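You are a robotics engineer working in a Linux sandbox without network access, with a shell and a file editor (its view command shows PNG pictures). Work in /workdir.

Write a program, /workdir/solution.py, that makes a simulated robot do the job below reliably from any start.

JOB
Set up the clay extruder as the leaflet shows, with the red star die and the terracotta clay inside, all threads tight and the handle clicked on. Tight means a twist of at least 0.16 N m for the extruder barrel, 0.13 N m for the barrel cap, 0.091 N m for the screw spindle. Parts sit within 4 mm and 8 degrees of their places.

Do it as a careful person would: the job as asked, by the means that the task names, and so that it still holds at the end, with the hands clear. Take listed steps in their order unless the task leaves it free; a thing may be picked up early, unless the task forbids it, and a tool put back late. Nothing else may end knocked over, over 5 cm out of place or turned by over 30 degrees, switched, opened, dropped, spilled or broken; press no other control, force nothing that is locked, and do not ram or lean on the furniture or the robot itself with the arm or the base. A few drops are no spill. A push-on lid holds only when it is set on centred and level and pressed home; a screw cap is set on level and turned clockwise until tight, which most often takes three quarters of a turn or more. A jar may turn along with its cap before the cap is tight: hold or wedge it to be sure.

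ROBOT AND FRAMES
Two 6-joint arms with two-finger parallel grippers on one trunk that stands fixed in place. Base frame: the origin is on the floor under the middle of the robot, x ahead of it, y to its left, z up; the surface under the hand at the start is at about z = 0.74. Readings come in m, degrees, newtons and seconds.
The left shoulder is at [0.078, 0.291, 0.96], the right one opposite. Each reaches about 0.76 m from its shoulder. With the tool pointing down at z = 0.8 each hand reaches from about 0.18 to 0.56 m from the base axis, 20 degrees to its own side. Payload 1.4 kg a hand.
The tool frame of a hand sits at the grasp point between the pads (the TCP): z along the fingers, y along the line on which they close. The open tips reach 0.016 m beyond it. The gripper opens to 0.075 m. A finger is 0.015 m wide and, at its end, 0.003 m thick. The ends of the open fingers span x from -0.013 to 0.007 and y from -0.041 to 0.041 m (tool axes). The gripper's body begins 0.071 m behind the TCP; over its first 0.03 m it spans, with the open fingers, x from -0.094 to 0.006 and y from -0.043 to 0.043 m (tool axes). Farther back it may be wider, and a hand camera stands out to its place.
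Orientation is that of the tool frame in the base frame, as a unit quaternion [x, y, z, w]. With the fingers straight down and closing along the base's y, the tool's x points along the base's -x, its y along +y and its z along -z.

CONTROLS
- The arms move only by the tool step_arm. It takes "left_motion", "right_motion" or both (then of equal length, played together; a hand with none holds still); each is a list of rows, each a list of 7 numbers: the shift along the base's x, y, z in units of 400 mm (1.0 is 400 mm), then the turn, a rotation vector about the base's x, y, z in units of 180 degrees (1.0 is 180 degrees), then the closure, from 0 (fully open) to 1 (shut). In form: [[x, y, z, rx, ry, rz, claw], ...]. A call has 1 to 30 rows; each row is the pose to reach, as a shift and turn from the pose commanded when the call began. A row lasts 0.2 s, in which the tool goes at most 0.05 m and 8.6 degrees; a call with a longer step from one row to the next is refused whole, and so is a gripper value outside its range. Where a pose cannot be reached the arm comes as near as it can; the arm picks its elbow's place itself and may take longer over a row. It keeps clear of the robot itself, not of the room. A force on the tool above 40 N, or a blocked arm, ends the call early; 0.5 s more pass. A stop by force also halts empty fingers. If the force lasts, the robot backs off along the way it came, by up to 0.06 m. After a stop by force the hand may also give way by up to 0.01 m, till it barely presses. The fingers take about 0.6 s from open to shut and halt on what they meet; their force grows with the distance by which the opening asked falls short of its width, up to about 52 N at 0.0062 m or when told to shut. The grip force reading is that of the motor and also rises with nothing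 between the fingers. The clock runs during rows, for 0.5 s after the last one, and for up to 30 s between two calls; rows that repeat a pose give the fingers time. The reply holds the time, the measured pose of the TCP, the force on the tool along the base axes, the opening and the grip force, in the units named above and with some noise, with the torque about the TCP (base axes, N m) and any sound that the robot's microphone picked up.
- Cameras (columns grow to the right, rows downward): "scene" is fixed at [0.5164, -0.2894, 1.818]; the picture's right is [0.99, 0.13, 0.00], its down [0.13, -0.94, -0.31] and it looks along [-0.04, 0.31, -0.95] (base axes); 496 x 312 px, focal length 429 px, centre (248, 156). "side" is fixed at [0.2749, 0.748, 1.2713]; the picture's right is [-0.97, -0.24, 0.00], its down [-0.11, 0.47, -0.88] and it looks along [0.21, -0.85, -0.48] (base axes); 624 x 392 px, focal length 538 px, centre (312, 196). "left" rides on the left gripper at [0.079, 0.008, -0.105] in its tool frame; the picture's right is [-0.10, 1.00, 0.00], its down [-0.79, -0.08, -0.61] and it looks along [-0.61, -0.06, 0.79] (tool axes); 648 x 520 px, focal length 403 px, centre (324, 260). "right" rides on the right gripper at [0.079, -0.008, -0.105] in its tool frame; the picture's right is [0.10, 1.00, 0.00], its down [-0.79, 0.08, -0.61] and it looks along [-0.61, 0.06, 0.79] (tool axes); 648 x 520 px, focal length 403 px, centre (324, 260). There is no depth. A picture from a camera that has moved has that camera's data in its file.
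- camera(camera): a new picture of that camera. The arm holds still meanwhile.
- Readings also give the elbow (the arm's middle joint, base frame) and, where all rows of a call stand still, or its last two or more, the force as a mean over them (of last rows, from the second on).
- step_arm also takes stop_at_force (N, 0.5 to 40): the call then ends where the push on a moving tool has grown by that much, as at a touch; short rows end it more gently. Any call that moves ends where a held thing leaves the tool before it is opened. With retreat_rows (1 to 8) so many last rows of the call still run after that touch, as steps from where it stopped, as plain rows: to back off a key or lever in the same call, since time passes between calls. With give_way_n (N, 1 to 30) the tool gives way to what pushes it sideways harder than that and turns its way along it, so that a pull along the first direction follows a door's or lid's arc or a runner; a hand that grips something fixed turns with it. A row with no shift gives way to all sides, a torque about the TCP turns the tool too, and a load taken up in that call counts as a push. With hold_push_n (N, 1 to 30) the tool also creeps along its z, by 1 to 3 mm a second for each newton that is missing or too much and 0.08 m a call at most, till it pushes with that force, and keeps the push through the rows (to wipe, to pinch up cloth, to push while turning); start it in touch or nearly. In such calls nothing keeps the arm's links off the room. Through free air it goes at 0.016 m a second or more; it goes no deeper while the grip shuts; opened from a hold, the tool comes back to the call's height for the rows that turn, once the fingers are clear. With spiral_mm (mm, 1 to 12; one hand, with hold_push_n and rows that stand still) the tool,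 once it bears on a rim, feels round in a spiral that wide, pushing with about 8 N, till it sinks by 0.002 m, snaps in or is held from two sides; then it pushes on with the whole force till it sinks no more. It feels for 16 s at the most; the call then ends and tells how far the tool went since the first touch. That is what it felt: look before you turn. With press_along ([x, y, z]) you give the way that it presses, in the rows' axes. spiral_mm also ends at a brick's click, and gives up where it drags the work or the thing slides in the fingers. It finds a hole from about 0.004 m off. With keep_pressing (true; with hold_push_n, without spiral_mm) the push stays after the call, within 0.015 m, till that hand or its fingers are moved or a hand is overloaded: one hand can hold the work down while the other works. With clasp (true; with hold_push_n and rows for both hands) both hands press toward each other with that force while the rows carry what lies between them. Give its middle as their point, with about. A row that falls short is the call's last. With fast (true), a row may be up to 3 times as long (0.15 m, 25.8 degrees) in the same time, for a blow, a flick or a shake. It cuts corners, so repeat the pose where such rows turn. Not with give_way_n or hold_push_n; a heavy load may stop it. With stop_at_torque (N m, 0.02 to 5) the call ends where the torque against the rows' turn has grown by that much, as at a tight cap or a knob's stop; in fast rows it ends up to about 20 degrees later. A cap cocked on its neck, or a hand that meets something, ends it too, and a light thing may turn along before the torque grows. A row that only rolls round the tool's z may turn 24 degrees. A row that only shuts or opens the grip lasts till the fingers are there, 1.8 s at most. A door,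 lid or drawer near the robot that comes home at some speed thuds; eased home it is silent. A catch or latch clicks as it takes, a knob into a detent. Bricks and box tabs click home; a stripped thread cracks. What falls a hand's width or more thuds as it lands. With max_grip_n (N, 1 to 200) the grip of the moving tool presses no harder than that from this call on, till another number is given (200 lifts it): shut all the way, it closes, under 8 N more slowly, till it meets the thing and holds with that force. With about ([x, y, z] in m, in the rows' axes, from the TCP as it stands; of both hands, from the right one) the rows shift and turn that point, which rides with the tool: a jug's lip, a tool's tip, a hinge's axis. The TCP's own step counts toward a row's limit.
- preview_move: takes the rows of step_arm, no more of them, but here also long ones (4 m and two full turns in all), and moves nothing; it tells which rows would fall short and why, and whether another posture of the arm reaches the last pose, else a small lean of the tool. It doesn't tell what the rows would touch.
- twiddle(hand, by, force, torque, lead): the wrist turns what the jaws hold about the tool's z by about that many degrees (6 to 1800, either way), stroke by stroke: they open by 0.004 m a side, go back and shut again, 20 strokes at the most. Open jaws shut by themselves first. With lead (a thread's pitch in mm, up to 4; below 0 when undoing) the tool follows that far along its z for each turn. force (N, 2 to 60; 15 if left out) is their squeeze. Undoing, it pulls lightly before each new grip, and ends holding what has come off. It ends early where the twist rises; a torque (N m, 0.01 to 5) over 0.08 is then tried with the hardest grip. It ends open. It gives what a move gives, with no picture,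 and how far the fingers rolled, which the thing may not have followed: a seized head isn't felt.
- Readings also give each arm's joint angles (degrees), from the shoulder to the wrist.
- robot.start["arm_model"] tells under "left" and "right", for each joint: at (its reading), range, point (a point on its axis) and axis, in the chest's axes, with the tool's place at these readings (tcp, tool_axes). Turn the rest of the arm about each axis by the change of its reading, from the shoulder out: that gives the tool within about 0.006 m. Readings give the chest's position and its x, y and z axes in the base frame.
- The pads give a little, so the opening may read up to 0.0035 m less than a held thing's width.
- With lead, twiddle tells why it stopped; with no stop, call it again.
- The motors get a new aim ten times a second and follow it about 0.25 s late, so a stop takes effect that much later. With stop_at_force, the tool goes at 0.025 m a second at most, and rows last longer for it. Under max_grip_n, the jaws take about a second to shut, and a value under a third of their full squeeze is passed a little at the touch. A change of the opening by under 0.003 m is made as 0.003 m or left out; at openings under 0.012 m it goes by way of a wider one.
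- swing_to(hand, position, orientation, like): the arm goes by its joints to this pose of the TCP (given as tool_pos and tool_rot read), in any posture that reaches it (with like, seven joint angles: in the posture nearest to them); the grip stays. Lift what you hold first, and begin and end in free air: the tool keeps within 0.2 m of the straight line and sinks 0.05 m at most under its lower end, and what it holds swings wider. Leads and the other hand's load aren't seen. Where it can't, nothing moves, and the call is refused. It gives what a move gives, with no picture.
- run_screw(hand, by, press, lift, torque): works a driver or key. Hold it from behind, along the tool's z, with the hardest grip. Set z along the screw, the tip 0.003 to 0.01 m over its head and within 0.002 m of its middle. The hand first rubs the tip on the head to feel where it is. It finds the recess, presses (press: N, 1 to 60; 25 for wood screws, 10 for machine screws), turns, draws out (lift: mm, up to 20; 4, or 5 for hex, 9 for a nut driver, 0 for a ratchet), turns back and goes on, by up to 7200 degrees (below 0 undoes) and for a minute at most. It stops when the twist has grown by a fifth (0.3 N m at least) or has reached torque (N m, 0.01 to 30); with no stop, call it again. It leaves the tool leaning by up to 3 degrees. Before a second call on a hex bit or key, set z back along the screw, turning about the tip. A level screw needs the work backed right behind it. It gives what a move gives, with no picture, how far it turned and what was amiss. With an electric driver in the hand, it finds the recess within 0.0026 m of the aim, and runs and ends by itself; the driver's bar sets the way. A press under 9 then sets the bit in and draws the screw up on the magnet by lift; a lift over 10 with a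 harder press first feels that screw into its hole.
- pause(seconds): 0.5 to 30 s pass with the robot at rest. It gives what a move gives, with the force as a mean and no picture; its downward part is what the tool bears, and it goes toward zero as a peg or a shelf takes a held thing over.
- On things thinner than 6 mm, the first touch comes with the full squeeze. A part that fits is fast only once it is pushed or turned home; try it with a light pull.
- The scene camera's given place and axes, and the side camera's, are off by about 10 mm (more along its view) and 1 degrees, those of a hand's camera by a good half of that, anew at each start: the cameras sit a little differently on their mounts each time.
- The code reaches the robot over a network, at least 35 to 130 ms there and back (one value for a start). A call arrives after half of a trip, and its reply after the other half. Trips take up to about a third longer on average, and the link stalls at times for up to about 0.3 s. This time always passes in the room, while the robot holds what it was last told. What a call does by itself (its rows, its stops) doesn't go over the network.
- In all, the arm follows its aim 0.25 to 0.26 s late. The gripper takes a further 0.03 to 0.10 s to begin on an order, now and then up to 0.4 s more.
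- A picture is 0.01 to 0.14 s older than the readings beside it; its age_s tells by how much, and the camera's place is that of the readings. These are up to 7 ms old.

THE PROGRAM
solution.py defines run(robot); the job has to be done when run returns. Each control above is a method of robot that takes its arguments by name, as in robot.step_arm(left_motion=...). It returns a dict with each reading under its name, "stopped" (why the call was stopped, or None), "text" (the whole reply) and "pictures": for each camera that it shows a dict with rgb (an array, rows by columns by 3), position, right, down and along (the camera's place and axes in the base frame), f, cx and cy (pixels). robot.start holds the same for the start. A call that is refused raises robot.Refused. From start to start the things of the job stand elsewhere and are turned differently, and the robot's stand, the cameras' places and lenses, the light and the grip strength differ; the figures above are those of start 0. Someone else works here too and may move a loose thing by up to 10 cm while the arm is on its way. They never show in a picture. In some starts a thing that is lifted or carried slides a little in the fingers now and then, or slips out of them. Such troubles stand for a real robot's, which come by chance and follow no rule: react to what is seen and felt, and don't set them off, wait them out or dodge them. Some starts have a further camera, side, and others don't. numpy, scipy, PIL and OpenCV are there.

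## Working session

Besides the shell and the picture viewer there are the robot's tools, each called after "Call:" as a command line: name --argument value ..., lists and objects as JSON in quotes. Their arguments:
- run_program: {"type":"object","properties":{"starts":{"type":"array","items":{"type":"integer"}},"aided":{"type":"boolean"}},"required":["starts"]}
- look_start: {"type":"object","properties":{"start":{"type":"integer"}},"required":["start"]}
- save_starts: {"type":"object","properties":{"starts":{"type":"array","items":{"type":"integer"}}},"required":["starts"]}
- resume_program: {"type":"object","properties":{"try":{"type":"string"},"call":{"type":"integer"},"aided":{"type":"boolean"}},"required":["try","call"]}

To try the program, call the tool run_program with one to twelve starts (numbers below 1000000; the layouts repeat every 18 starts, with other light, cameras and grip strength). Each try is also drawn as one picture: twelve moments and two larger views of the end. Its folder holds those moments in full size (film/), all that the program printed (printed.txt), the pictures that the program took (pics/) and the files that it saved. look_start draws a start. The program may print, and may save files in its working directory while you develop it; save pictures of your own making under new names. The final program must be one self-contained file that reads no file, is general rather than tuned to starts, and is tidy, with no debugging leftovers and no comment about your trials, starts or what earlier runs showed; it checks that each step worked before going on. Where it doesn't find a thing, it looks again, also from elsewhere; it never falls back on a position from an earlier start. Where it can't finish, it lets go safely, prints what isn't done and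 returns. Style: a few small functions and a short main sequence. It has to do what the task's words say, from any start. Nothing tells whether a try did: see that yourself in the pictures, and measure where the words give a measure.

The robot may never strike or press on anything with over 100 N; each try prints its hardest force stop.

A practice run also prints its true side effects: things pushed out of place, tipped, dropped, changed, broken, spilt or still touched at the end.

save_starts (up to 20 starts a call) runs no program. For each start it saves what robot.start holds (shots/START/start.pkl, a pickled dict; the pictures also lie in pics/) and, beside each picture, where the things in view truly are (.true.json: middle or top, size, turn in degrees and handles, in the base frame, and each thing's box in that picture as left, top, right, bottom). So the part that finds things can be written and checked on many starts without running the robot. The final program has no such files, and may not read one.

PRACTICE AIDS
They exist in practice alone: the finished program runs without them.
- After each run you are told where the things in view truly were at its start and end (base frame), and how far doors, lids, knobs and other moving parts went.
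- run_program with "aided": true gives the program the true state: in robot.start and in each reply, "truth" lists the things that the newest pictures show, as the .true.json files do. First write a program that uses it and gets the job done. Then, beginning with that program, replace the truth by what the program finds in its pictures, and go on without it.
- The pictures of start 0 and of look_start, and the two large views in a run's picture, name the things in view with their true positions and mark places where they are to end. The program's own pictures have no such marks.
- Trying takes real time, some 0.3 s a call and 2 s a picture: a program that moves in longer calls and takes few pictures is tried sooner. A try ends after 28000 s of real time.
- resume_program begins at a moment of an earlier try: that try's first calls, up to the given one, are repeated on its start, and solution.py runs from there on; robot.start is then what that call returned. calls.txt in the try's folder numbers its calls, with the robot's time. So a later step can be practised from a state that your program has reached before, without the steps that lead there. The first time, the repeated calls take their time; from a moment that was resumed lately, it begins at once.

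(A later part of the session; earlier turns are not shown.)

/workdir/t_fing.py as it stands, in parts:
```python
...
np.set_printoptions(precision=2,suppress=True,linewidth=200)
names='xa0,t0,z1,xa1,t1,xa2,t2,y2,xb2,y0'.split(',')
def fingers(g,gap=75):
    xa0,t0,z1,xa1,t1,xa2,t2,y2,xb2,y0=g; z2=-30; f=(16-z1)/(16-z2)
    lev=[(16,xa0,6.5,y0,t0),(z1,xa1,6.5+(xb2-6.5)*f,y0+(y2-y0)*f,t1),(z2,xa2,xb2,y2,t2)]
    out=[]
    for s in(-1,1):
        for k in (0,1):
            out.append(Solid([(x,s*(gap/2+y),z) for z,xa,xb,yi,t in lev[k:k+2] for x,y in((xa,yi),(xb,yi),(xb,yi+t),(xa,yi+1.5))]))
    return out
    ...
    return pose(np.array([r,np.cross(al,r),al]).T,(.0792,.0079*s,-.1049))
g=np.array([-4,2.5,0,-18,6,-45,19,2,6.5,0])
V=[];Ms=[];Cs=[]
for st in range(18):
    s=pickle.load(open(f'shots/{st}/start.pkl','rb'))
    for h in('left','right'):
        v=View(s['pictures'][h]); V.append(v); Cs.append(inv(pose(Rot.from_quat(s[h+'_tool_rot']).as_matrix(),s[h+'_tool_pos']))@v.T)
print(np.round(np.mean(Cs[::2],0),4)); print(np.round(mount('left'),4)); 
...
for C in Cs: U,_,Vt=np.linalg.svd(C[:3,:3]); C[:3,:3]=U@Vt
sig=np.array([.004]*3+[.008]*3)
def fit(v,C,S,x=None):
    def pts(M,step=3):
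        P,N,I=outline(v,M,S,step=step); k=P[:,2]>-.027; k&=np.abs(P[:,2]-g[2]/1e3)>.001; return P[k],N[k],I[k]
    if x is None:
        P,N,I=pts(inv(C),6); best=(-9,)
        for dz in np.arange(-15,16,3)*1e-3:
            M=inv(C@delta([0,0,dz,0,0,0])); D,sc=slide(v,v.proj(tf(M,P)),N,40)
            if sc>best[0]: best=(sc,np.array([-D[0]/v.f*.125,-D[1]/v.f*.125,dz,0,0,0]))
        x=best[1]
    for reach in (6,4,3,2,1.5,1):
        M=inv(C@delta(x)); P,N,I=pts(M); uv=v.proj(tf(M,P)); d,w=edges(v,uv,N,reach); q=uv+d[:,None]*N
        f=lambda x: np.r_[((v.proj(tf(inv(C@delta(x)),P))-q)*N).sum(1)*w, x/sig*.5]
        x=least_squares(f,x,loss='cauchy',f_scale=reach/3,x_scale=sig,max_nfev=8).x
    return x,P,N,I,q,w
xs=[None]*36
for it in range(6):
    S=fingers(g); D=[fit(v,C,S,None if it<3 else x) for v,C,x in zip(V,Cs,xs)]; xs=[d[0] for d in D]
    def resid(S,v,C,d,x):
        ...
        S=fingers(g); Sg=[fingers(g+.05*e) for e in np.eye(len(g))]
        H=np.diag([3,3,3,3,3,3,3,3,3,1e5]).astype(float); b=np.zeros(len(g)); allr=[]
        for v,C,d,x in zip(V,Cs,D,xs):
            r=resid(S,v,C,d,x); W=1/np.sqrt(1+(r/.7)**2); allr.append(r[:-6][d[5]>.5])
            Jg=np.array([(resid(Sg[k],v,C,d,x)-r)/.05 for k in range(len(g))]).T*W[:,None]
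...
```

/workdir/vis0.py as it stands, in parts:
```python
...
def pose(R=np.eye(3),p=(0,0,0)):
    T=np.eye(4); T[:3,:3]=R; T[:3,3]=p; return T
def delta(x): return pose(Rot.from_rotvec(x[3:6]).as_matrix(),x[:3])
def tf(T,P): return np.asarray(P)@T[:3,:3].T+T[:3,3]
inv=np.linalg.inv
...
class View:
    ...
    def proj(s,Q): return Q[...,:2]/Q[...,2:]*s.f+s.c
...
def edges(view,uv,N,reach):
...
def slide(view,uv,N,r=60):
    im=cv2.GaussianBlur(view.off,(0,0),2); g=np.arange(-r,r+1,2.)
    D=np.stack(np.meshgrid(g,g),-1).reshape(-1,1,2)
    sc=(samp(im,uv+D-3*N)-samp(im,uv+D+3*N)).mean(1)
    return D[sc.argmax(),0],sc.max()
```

View /workdir/v/a.png

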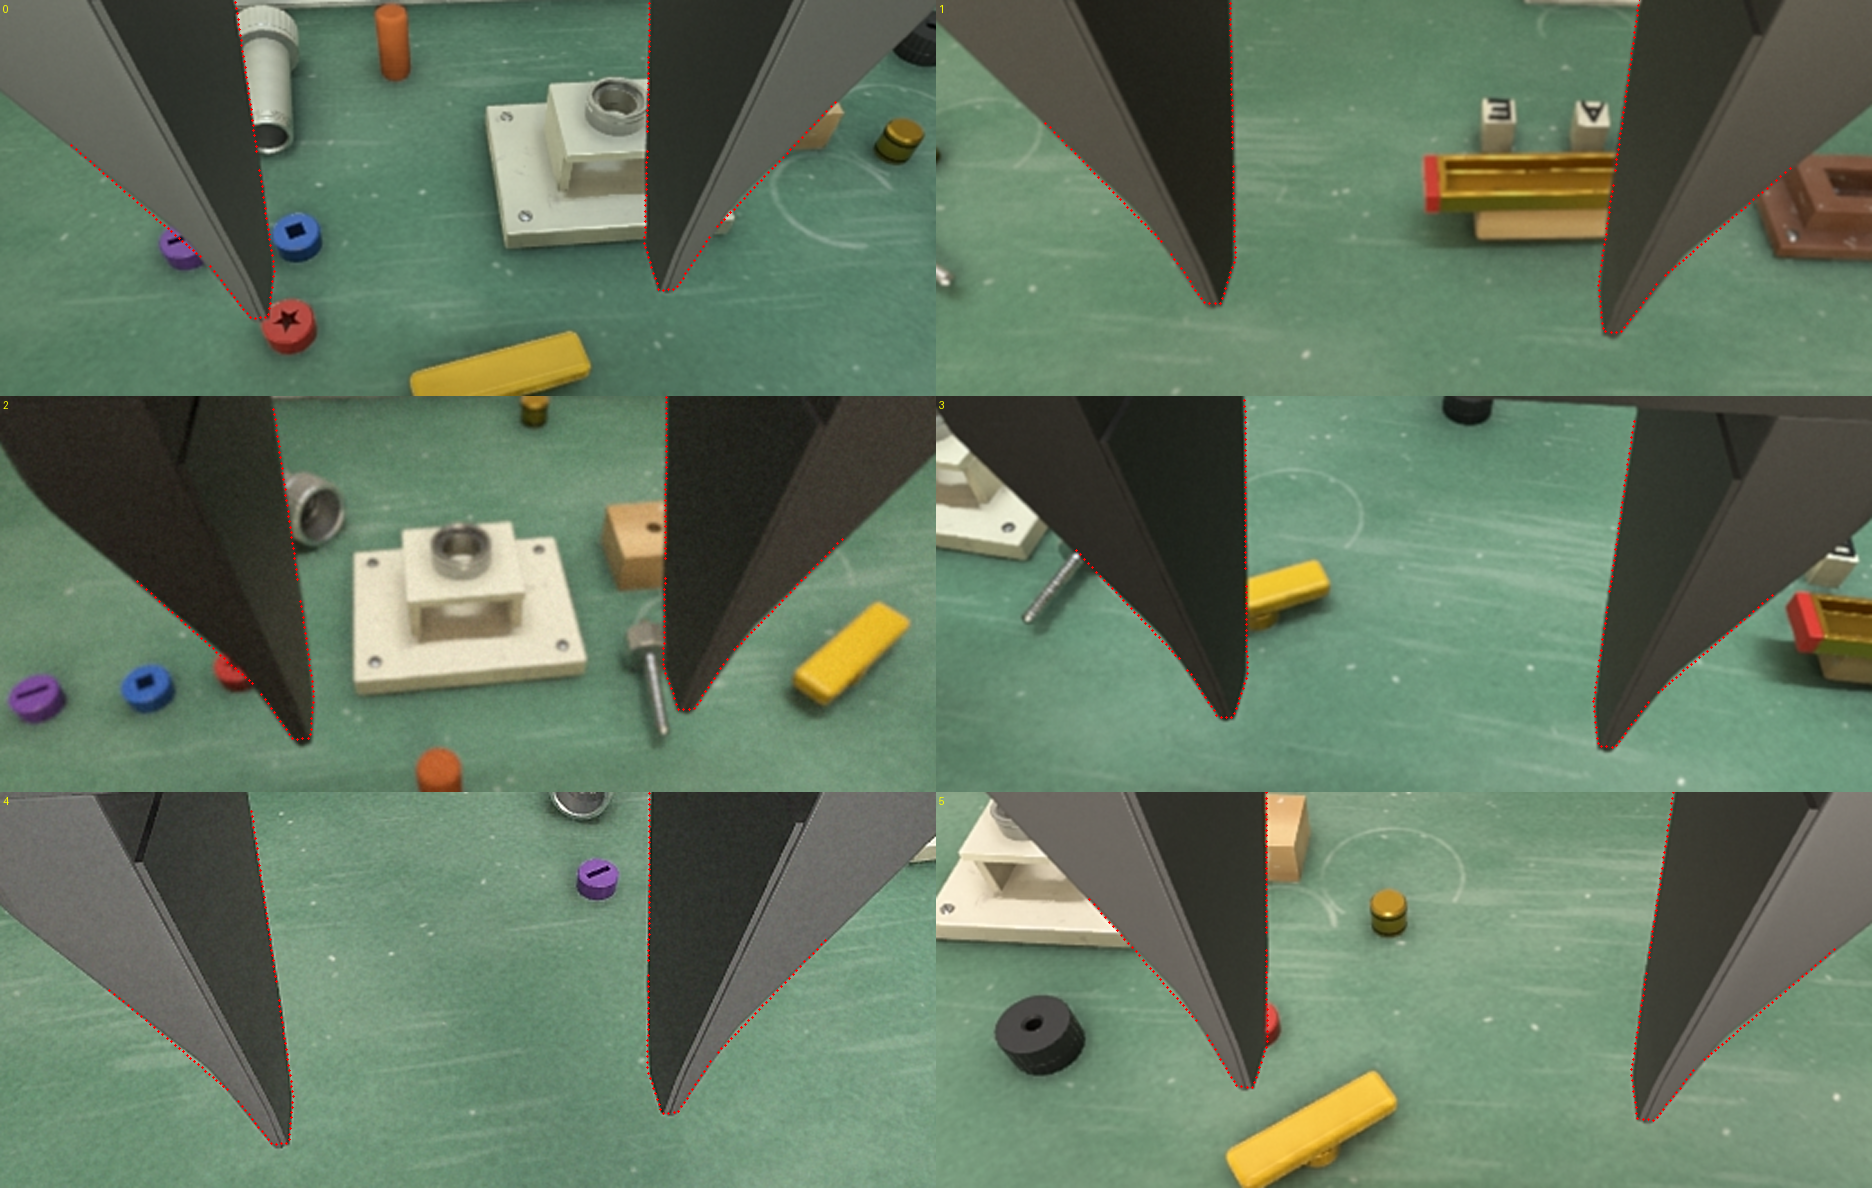

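```bash
cd /workdir; python3 - <<'E'
s=open('t_fing.py').read()
s=s.replace("names='xa0,t0,z1,xa1,t1,xa2,t2,y2,xb2,y0'","names='xa0,t0,z1,xa1,t1,xa2,t2,y2,xb2,y0,y1'").replace("xa0,t0,z1,xa1,t1,xa2,t2,y2,xb2,y0=g","xa0,t0,z1,xa1,t1,xa2,t2,y2,xb2,y0,y1=g").replace("y0+(y2-y0)*f,t1)","y1,t1)")
s=s.replace("g=np.array([-4,2.5,0,-18,6,-45,19,2,6.5,0])","g=np.array([-4.5,2.8,0,-19,6,-46,19,2,6.5,0,.7])").replace("[.004]*3+[.008]*3","[.005]*3+[.0005]*3")
s=s.replace("H=np.diag([3,3,3,3,3,3,3,3,3,1e5])","H=np.diag([.3]*8+[1e5,1e5,.3])")
s=s.replace("for it in range(6):","for it in range(7):").replace("None if it<3","None if it<2")
open('t_fing.py','w').write(s)
E
python3 t_fing.py | tail -13
```

```text
{'xa0': -4.68, 't0': 2.84, 'z1': 0.54, 'xa1': -18.69, 't1': 5.61, 'xa2': -46.11, 't2': 18.6, 'y2': 2.16, 'xb2': 6.5, 'y0': -0.0, 'y1': 0.8} 0.445 0.81 [ 0.73 -3.54  0.56 -0.48 -0.    0.01] [3.76 4.61 6.38 0.96 0.   0.45]
{'xa0': -4.78, 't0': 2.98, 'z1': 0.58, 'xa1': -18.45, 't1': 5.53, 'xa2': -46.23, 't2': 18.24, 'y2': 2.29, 'xb2': 6.5, 'y0': -0.0, 'y1': 0.73} 0.429 0.82 [ 0.74 -4.95  0.41 -1.19 -0.    0.02] [3.73 5.44 6.47 1.57 0.   0.43]
{'xa0': -4.7, 't0': 3.23, 'z1': 0.9, 'xa1': -18.17, 't1': 5.1, 'xa2': -46.4, 't2': 17.62, 'y2': 2.51, 'xb2': 6.5, 'y0': -0.0, 'y1': 0.83} 0.417 0.85 [ 1.03 -7.4   0.72 -2.29 -0.12  0.  ] [4.44 4.73 6.58 1.84 0.71 0.44]
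{'xa0': -4.51, 't0': 3.36, 'z1': 0.83, 'xa1': -18.29, 't1': 5.02, 'xa2': -46.58, 't2': 16.71, 'y2': 2.94, 'xb2': 6.5, 'y0': -0.0, 'y1': 0.95} 0.471 0.9 [ 1.01 -8.43  0.34 -2.89 -0.11  0.02] [4.38 4.39 6.63 1.54 0.67 0.49]
{'xa0': -4.87, 't0': 3.32, 'z1': 0.96, 'xa1': -18.15, 't1': 5.11, 'xa2': -45.91, 't2': 16.42, 'y2': 2.79, 'xb2': 6.5, 'y0': 0.0, 'y1': 0.91} 0.523 0.96 [ 0.77 -9.65  0.06 -3.62 -0.02 -0.  ] [3.84 3.57 6.47 1.3  0.11 0.43]
{'xa0': -5.24, 't0': 3.41, 'z1': 1.2, 'xa1': -17.9, 't1': 5.07, 'xa2': -45.86, 't2': 16.08, 'y2': 2.87, 'xb2': 6.5, 'y0': 0.0, 'y1': 0.83} 0.495 0.98 [  0.75 -10.13   0.28  -3.95   0.     0.02] [3.77 3.48 6.35 1.09 0.   0.42]
{'xa0': -5.37, 't0': 3.51, 'z1': 1.52, 'xa1': -18.02, 't1': 4.83, 'xa2': -46.89, 't2': 15.5, 'y2': 3.12, 'xb2': 6.5, 'y0': 0.0, 'y1': 0.89} 0.438 0.98 [ 0.74 -9.76  0.26 -3.82 -0.    0.02] [3.77 3.58 6.4  1.14 0.   0.42]
[[ -2.84 -13.31   1.07  -2.94  -0.    -0.46]
 [ -0.88 -11.03  -1.89  -3.15   0.     0.29]
 [  3.16 -11.09  -7.3   -4.02   0.     0.  ]
 [ -0.03  -8.92  -9.38  -3.84  -0.    -0.  ]
 [ -0.75  -9.78  -5.65  -4.15   0.     0.01]
 [  5.73 -14.68  -1.76  -4.08   0.    -0.16]]
```

```bash
cd /workdir; cat >> vis0.py <<'E'
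def solve(f,x,sig,scale,its=3,x0=None):
    x=np.array(x,float); x0=np.zeros(len(x)) if x0 is None else x0
    for _ in range(its):
        r=f(x); J=np.array([(f(x+e*sig*1e-3)-r)*1e3 for e in np.eye(len(x))]).T
        w=1/(1+(r/scale)**2); H=J.T@(J*w[:,None])+np.eye(len(x))
        x=x-sig*np.linalg.solve(H,J.T@(r*w)+(x-x0)/sig)
    return x
E
python3 - <<'E'
s=open('t_fing.py').read()
s=s.replace("""        f=lambda x: np.r_[((v.proj(tf(inv(C@delta(x)),P))-q)*N).sum(1)*w, x/sig*.5]
        x=least_squares(f,x,loss='cauchy',f_scale=reach/3,x_scale=sig,max_nfev=8).x""","""        f=lambda x: ((v.proj(tf(inv(C@delta(x)),P))-q)*N).sum(1)*w
        x=solve(f,x,sig,reach/2)""")
s=s.replace("x/sig*.5]","x/sig]").replace("W=1/np.sqrt(1+(r/.7)**2);","W=1/np.sqrt(1+(r/1.)**2); W[-6:]=1;")
s=s.replace("[.3]*8+[1e5,1e5,.3]","[.3]*9+[1e5,.3]").replace("[-4.5,2.8,0,-19,6,-46,19,2,6.5,0,.7]","[-4.5,2.8,0,-18,5.5,-43,17,2,9.5,0,.7]")
open('t_fing.py','w').write(s)
E
python3 t_fing.py | tail -13
```

```text
{'xa0': -0.88, 't0': 2.44, 'z1': -0.09, 'xa1': -18.52, 't1': 5.93, 'xa2': -43.78, 't2': 15.83, 'y2': 2.64, 'xb2': 9.67, 'y0': 0.0, 'y1': 0.61} 0.366 0.76 [ 0.74 -2.74 -0.92 -0.    0.    0.  ] [3.77 4.24 6.44 0.   0.   0.01]
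{'xa0': 0.73, 't0': 1.57, 'z1': -0.28, 'xa1': -18.46, 't1': 7.15, 'xa2': -42.77, 't2': 14.85, 'y2': 2.91, 'xb2': 9.72, 'y0': 0.0, 'y1': 0.22} 0.438 0.79 [ 0.73 -2.99 -1.16 -0.    0.    0.  ] [3.8  4.5  6.44 0.   0.   0.01]
{'xa0': 2.91, 't0': 0.84, 'z1': -0.18, 'xa1': -18.08, 't1': 7.81, 'xa2': -42.22, 't2': 13.96, 'y2': 2.98, 'xb2': 10.05, 'y0': 0.0, 'y1': 0.08} 0.608 0.81 [ 0.73 -3.29 -1.07 -0.    0.    0.  ] [3.77 4.32 6.37 0.   0.   0.01]
{'xa0': 4.92, 't0': 0.2, 'z1': 0.31, 'xa1': -18.26, 't1': 7.57, 'xa2': -42.11, 't2': 13.61, 'y2': 2.75, 'xb2': 10.17, 'y0': 0.0, 'y1': 0.41} 0.672 0.81 [ 0.74 -3.6  -1.44 -0.   -0.   -0.  ] [3.78 4.16 6.3  0.   0.   0.01]
{'xa0': 6.55, 't0': -0.35, 'z1': 1.59, 'xa1': -17.49, 't1': 7.26, 'xa2': -42.46, 't2': 13.68, 'y2': 2.47, 'xb2': 10.15, 'y0': 0.0, 'y1': 0.04} 0.654 0.84 [ 0.72 -3.56 -1.93  0.   -0.   -0.  ] [3.81 4.18 6.39 0.   0.   0.01]
{'xa0': 6.13, 't0': 0.9, 'z1': 2.81, 'xa1': -17.13, 't1': 6.95, 'xa2': -43.44, 't2': 14.06, 'y2': 1.87, 'xb2': 10.04, 'y0': 0.0, 'y1': -0.36} 0.67 0.82 [ 0.71 -3.86 -0.52  0.   -0.   -0.  ] [3.79 4.11 6.35 0.   0.   0.  ]
{'xa0': 5.45, 't0': 1.01, 'z1': 3.62, 'xa1': -17.22, 't1': 6.83, 'xa2': -44.88, 't2': 14.57, 'y2': 0.94, 'xb2': 9.9, 'y0': -0.0, 'y1': -0.69} 0.588 0.77 [ 0.69 -4.47  2.19  0.    0.    0.  ] [3.73 4.09 6.45 0.   0.   0.  ]
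[[ -2.57 -10.21   3.34   0.    -0.     0.  ]
 [ -0.91  -7.08   0.3    0.     0.    -0.  ]
 [  2.87  -4.92  -5.26   0.    -0.     0.  ]
 [  0.18  -3.19  -6.79   0.     0.    -0.  ]
 [ -1.02  -3.49  -3.68   0.    -0.     0.  ]
 [  5.99  -8.79  -0.16   0.     0.     0.  ]]
```

```bash
cd /workdir; cat > t_fing2.py <<'E'
from vis0 import *; from zoom import zoom; from mont import mont; import pickle,sys
np.set_printoptions(precision=2,suppress=True,linewidth=200)
names='xa2,xa0,y1,xb0,y0,t0,z1,t1,t2,ztip'.split(',')
def poly(g,n=(20,6,3,10,14)):
    xa2,xa0,y1,xb0,y0,t0,z1,t1,t2,zt=g
    V=np.array([(xa2,1.5,-20),(xa0,y1,zt),(xb0,y0,zt),(xb0,y0+t0,zt),(6,t1,z1),(6,t2,-25)])+[0,37.5,0]
    P=[];T=[]
    for s in(1,-1):
        W=V*[1,s,1]/1e3
        for a,b,k in zip(W,W[1:],n):
            t=np.linspace(.2,.8,k) if k<10 else np.linspace(.08,.92,k)
            P+=list(a+(b-a)*t[:,None]); T+=[(b-a)*s]*k
    return np.array(P),np.array(T)
g=np.array([-36,-5,0,5,0,2.4,0,6,17,16.])
V=[];Cs=[]
for st in range(18):
    s=pickle.load(open(f'shots/{st}/start.pkl','rb'))
    for h in('left','right'):
        v=View(s['pictures'][h]); V.append(v); Cs.append(inv(pose(Rot.from_quat(s[h+'_tool_rot']).as_matrix(),s[h+'_tool_pos']))@v.T)
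Cs=[np.mean(Cs[i%2::2],0) for i in range(36)]
for C in Cs: U,_,Vt=np.linalg.svd(C[:3,:3]); C[:3,:3]=U@Vt
sig=np.array([.005]*3+[.007]*3)
def pn(v,M,P,T):
    uv=v.proj(tf(M,P)); e=v.proj(tf(M,P+T*.01))-uv; return uv,np.c_[e[:,1],-e[:,0]]/np.linalg.norm(e,axis=1)[:,None]
def fit(v,C,g,sig):
    P,T=poly(g); best=(-9,)
    for dz in np.arange(-15,16,3)*1e-3:
        D,sc=slide(v,*pn(v,inv(C@delta([0,0,dz,0,0,0])),P,T),44)
        if sc>best[0]: best=(sc,np.array([-D[0]/v.f*.135,-D[1]/v.f*.135,dz,0,0,0]))
    x=best[1]
    for reach in (6,4,3,2,1.5,1):
        uv,N=pn(v,inv(C@delta(x)),P,T); d,w=edges(v,uv,N,reach); q=uv+d[:,None]*N
        x=solve(lambda x: ((v.proj(tf(inv(C@delta(x)),P))-q)*N).sum(1)*w,x,sig,reach/2)
    return x,N,q,w,best[0]
for it in range(6):
    sg=sig*([1,1,1,.01,.01,1] if it<4 else 1)
    D=[fit(v,C,g,sg) for v,C in zip(V,Cs)]
    def resid(g,v,C,d,x): return np.r_[((v.proj(tf(inv(C@delta(x)),poly(g)[0]))-d[2])*d[1]).sum(1)*d[3],x/sg]
    H=np.eye(len(g))*.05; b=np.zeros(len(g)); allr=[]
    for v,C,d in zip(V,Cs,D):
        x=d[0]; r=resid(g,v,C,d,x); W=1/np.sqrt(1+r**2); W[-6:]=1; allr.append(r[:-6][d[3]>.5])
        Jg=np.array([(resid(g+.05*e,v,C,d,x)-r)/.05 for e in np.eye(len(g))]).T*W[:,None]
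        Jx=np.array([(resid(g,v,C,d,x+1e-6*e)-r)/1e-6 for e in np.eye(6)]).T*W[:,None]
        A=Jg-Jx@np.linalg.pinv(Jx)@Jg; H+=A.T@A; b+=A.T@(r*W)
    g=g-np.linalg.solve(H,b)
    X=np.array([d[0] for d in D])*[1e3,1e3,1e3,57.3,57.3,57.3]
    print(dict(zip(names,np.round(g,2).tolist())),np.median(np.abs(np.concatenate(allr))).round(3),np.mean([(d[3]>.5).mean() for d in D]).round(2),X.mean(0),X.std(0),np.min([d[4] for d in D]))
print(X[[0,1,4,5,18,19]])
E
python3 t_fing2.py
```

```text
{'xa2': -36.95, 'xa0': -5.57, 'y1': 0.07, 'xb0': 5.04, 'y0': -0.09, 't0': 2.94, 'z1': 0.98, 't1': 5.32, 't2': 16.38, 'ztip': 15.46} 0.41 0.74 [ 0.95 -0.28 -0.25 -0.    0.    0.03] [4.15 4.23 6.3  0.   0.   0.31] 0.24139583
{'xa2': -37.25, 'xa0': -5.8, 'y1': 0.09, 'xb0': 5.65, 'y0': -0.06, 't0': 3.16, 'z1': 1.64, 't1': 5.28, 't2': 16.57, 'ztip': 15.11} 0.424 0.76 [ 0.95  0.4   0.03 -0.    0.    0.02] [4.16 4.22 6.33 0.   0.   0.25] 0.24250443
{'xa2': -37.61, 'xa0': -6.11, 'y1': 0.05, 'xb0': 5.89, 'y0': 0.03, 't0': 2.97, 'z1': 0.8, 't1': 5.44, 't2': 16.47, 'ztip': 15.08} 0.3 0.78 [ 0.69  0.18 -0.09 -0.    0.    0.01] [3.81 4.32 6.32 0.   0.   0.31] 0.24458277
{'xa2': -37.67, 'xa0': -6.13, 'y1': -0.04, 'xb0': 6.07, 'y0': -0.02, 't0': 2.87, 'z1': -0.3, 't1': 5.58, 't2': 16.21, 'ztip': 14.75} 0.232 0.78 [ 0.7   0.02  0.19 -0.    0.    0.03] [3.81 4.24 6.32 0.   0.   0.34] 0.24843206
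{'xa2': -37.79, 'xa0': -6.14, 'y1': -0.04, 'xb0': 6.32, 'y0': -0.03, 't0': 2.87, 'z1': -2.19, 't1': 6.1, 't2': 16.16, 'ztip': 14.9} 0.247 0.79 [ 0.66  0.03  0.2  -0.13  0.01  0.02] [3.61 3.71 6.32 0.14 0.08 0.32] 0.25072724
{'xa2': -37.79, 'xa0': -6.05, 'y1': -0.18, 'xb0': 6.46, 'y0': -0.2, 't0': 3.01, 'z1': -4.99, 't1': 6.51, 't2': 14.81, 'ztip': 14.27} 0.364 0.83 [ 0.66 -0.86  0.4  -0.2   0.01  0.01] [3.65 3.61 6.26 0.15 0.1  0.27] 0.26047668
[[-2.74 -5.04  0.98 -0.02 -0.01 -0.49]
 [-1.09 -4.01 -1.46 -0.23  0.04  0.06]
 [ 3.52 -2.23 -7.06 -0.22 -0.17 -0.25]
 [-0.35 -0.16 -8.8  -0.19  0.1  -0.01]
 [-0.61  1.01 -5.62 -0.3  -0.04 -0.15]
 [ 5.55 -3.47 -2.24 -0.12  0.06  0.03]]
```

```bash
cd /workdir && ls && wc -l *.py && cat kin1.py lib0.py
```

```text
kin0.py
kin1.py
lib0.py
mont.py
pics
runs
shots
solution.py
stand_fits.pkl
start0
t_fing.py
t_fing2.py
t_fr.py
t_geo.py
t_kin.py
t_pnp.py
t_stand.py
v
vis0.py
zoom.py
   11 kin0.py
   47 kin1.py
   77 lib0.py
   15 mont.py
  111 solution.py
   63 t_fing.py
   48 t_fing2.py
   18 t_fr.py
   39 t_geo.py
   45 t_kin.py
   22 t_pnp.py
   27 t_stand.py
   84 vis0.py
   20 zoom.py
  627 total
import numpy as np, math
from scipy.spatial.transform import Rotation as Rot
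def Rz(a): c,s=math.cos(math.radians(a)),math.sin(math.radians(a)); return np.array([[c,-s,0],[s,c,0],[0,0,1.]])
def Ry(a): c,s=math.cos(math.radians(a)),math.sin(math.radians(a)); return np.array([[c,0,s],[0,1.,0],[-s,0,c]])
def Rx(a): c,s=math.cos(math.radians(a)),math.sin(math.radians(a)); return np.array([[1.,0,0],[0,c,-s],[0,s,c]])
def tool(yaw,pitch): return Rz(yaw)@Ry(180-pitch)
LO=np.array([-148,-88,2,-88,2,-118.]); HI=np.array([173,118,175,88,178,118.])
def ik(hand,p,R):
    sg=1 if hand=='left' else -1
    W=np.asarray(p)-R@np.array([0.044,0,0.1663])-np.array([0.06,0.3*sg,0.96])
    az=math.atan2(W[1],W[0]); Ra=Rz(-math.degrees(az))@R
    z=Ra[:,2]
    pitch=math.atan2(-z[2],z[0]); side=math.asin(np.clip(z[1],-1,1))
    if pitch<-math.pi/2: pitch+=2*math.pi
    r=math.hypot(W[0],W[1])-0.02-0.074*math.cos(pitch); h=W[2]+0.074*math.sin(pitch)
    a,b=0.264,math.hypot(0.245,0.06); d=math.hypot(r,h)
    slack=a+b-d
    d=max(0.02,min(d,a+b-1e-6))
    bend=math.pi-math.acos((a*a+b*b-d*d)/(2*a*b))
    q2=math.atan2(r,h)-math.acos((a*a+d*d-b*b)/(2*a*d))
    q4=bend+math.atan2(0.06,0.245)
    q5=pitch-(q2+q4-math.pi/2)
    M=(Ry(math.degrees(pitch))@Rz(math.degrees(side))@Ry(90)).T@Ra
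    roll=math.atan2(M[1,0],M[0,0])
    q=np.degrees([-sg*az,q2,q4,q5,math.pi/2+sg*side,-sg*roll])
    return q,slack
def margin(hand,p,R):
    q,s=ik(hand,p,R)
    return min(np.min(q-LO),np.min(HI-q),s*500)
if __name__=='__main__':
    np.set_printoptions(precision=1,suppress=True,linewidth=200)
    print(ik('left',[0.5677, 0.0459, 0.9267],Rot.from_quat([-0.006, 0.78, -0.013, 0.626]).as_matrix()),[35.3, 33.3, 0.0, 108.7, -36.9, 123.6, 10.0])
    print(ik('right',[0.2689, -0.4592, 0.9611],Rot.from_quat([0.004, 1.0, -0.002, -0.002]).as_matrix()),[-32.1, 6.1, 0.0, 102.5, 71.5, 90.3, -31.5])
    def rng(h,p,pitch,m=4):
        ok=[y for y in range(-180,180,5) if margin(h,p,tool(y,pitch))>m]
        if not ok: return '      -      '
        segs=[];a=ok[0]
        for u,v in zip(ok,ok[1:]+[None]):
            if v!=u+5: segs.append(f'{a}..{u}'); a=v
        return ','.join(segs).center(13)
    for D in (0.40,0.455,0.517,0.561):
        print('D',D)
        for z in (0.81,0.86,0.90,0.96,1.0):
            print('  z',z,' | '.join(f'{pt}:'+rng('left',[0.06+D,0.3,z],pt) for pt in (0,15,25,35,45,60,75,90)))
    print('table')
    for D in (0.15,0.2,0.25,0.3,0.35,0.4,0.45,0.5,0.55,0.6,0.65,0.7,0.72):
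        print('  D',D,' | '.join(f'{pt}:'+rng('left',[0.06+D,0.3,0.76],pt) for pt in (-45,-30,-15,0,15,25,35,45)))
import numpy as np, pickle, math
from scipy.spatial.transform import Rotation as Rot
def Rz(a): c,s=math.cos(math.radians(a)),math.sin(math.radians(a)); return np.array([[c,-s,0],[s,c,0],[0,0,1.]])
def Ry(a): c,s=math.cos(math.radians(a)),math.sin(math.radians(a)); return np.array([[c,0,s],[0,1.,0],[-s,0,c]])
def Rx(a): c,s=math.cos(math.radians(a)),math.sin(math.radians(a)); return np.array([[1.,0,0],[0,c,-s],[0,s,c]])
def tool(yaw,pitch): return Rz(yaw)@Ry(180-pitch)
LO=np.array([-148,-88,2,-88,2,-118.]); HI=np.array([173,118,175,88,178,118.])
def ik(hand,p,R):
    sg=1 if hand=='left' else -1
    W=np.asarray(p)-R@np.array([0.044,0,0.1663])-np.array([0.06,0.3*sg,0.96])
    az=math.atan2(W[1],W[0]); Ra=Rz(-math.degrees(az))@R
    z=Ra[:,2]
    pitch=math.atan2(-z[2],z[0]); side=math.asin(np.clip(z[1],-1,1))
    if pitch<-math.pi/2: pitch+=2*math.pi
    r=math.hypot(W[0],W[1])-0.02-0.074*math.cos(pitch); h=W[2]+0.074*math.sin(pitch)
    a,b=0.264,math.hypot(0.245,0.06); d=math.hypot(r,h)
    slack=a+b-d
    d=max(0.02,min(d,a+b-1e-6))
    bend=math.pi-math.acos((a*a+b*b-d*d)/(2*a*b))
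    q2=math.atan2(r,h)-math.acos((a*a+d*d-b*b)/(2*a*d))
    q4=bend+math.atan2(0.06,0.245)
    q5=pitch-(q2+q4-math.pi/2)
    M=(Ry(math.degrees(pitch))@Rz(math.degrees(side))@Ry(90)).T@Ra
    roll=math.atan2(M[1,0],M[0,0])
    q=np.degrees([-sg*az,q2,q4,q5,math.pi/2+sg*side,-sg*roll])
    return q,slack
def margin(hand,p,R):
    q,s=ik(hand,p,R)
    return min(np.min(q-LO),np.min(HI-q),s*500)
LOG=[]
def dump(): pickle.dump(LOG,open('log.pkl','wb'))
class Arm:
    def __init__(s, robot, hand):
        s.r=robot; s.h=hand; s.last=robot.start; s.claw=0
    def pos(s): return np.array(s.last[s.h+'_tool_pos'])
    def rot(s): return Rot.from_quat(s.last[s.h+'_tool_rot']).as_matrix()
    def rows(s, rows, **k):
        s.last=s.r.step_arm(**{s.h+'_motion':rows},**k); return s.last
    def shift(s, d, rv=(0,0,0), claw=None, step=0.03, hold=0, **k):
        d=np.array(d,float); rv=np.array(rv,float)
        if claw is not None: s.claw=claw
        n=max(1,int(math.ceil(max(np.linalg.norm(d)/step,np.degrees(np.linalg.norm(rv))/7))))
        while n>0:
            m=min(n,30-hold); f=m/n
            rows=[[*(d*f*i/m/0.4),*(rv*f*i/m/math.pi),s.claw] for i in range(1,m+1)]
            rows+=[rows[-1]]*hold
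            s.rows([[float(x) for x in r] for r in rows],**k)
            d=d*(1-f); rv=rv*(1-f); n-=m
            if s.last['stopped']: print('stopped',s.last['stopped']); break
        return s.last
    def go(s,p,R=None,**k):
        R=R if R is not None else s.rot()
        return s.shift(np.array(p)-s.pos(),Rot.from_matrix(R@s.rot().T).as_rotvec(),**k)
    def snap(s,tag,cam=None):
        cam=cam or s.h
        r=s.r.camera(camera=cam)
        LOG.append(dict(tag=tag,cam=cam,pic=r['pictures'][cam],truth=r.get('truth'),read={k:v for k,v in s.last.items() if k not in('pictures','truth','text')}))
        return r
    def info(s):
        l=s.last;h=s.h
        return f"t={l['t']} p={np.round(s.pos()*1000,1)} F={l[h+'_force']} M={l[h+'_moment']} gap={l[h+'_finger_gap']} gf={l[h+'_gripper_force']} q={l[h+'_joint angles']}"
CAM=np.array([0.079,0,-0.105])
def view(target,yaw,pitch,dist,off=12):
    R=tool(yaw,pitch); a=math.radians(37.6-off)
    return np.array(target)-dist*(R@np.array([-math.sin(a),0,math.cos(a)]))-R@CAM,R
def pose(R=np.eye(3),p=(0,0,0)):
    T=np.eye(4); T[:3,:3]=R; T[:3,3]=p; return T
def chain(hand,q):
    sg=1 if hand=='left' else -1
    Ts=[pose(Rz(-sg*q[0]),(.06,.3*sg,.96))]
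    Ts.append(Ts[-1]@pose(Ry(q[1]),(.02,0,0)))
    Ts.append(Ts[-1]@pose(Ry(q[2]-90),(0,0,.264)))
    Ts.append(Ts[-1]@pose(Ry(q[3]),(.245,0,.06)))
    Ts.append(Ts[-1]@pose(Rz(sg*(q[4]-90)),(.074,0,0)))
    Ts.append(Ts[-1]@pose(Rx(-sg*q[5]),(0,0,0)))
    Ts.append(Ts[-1]@pose(Ry(90),(.1663,0,-.044)))
    return Ts
```

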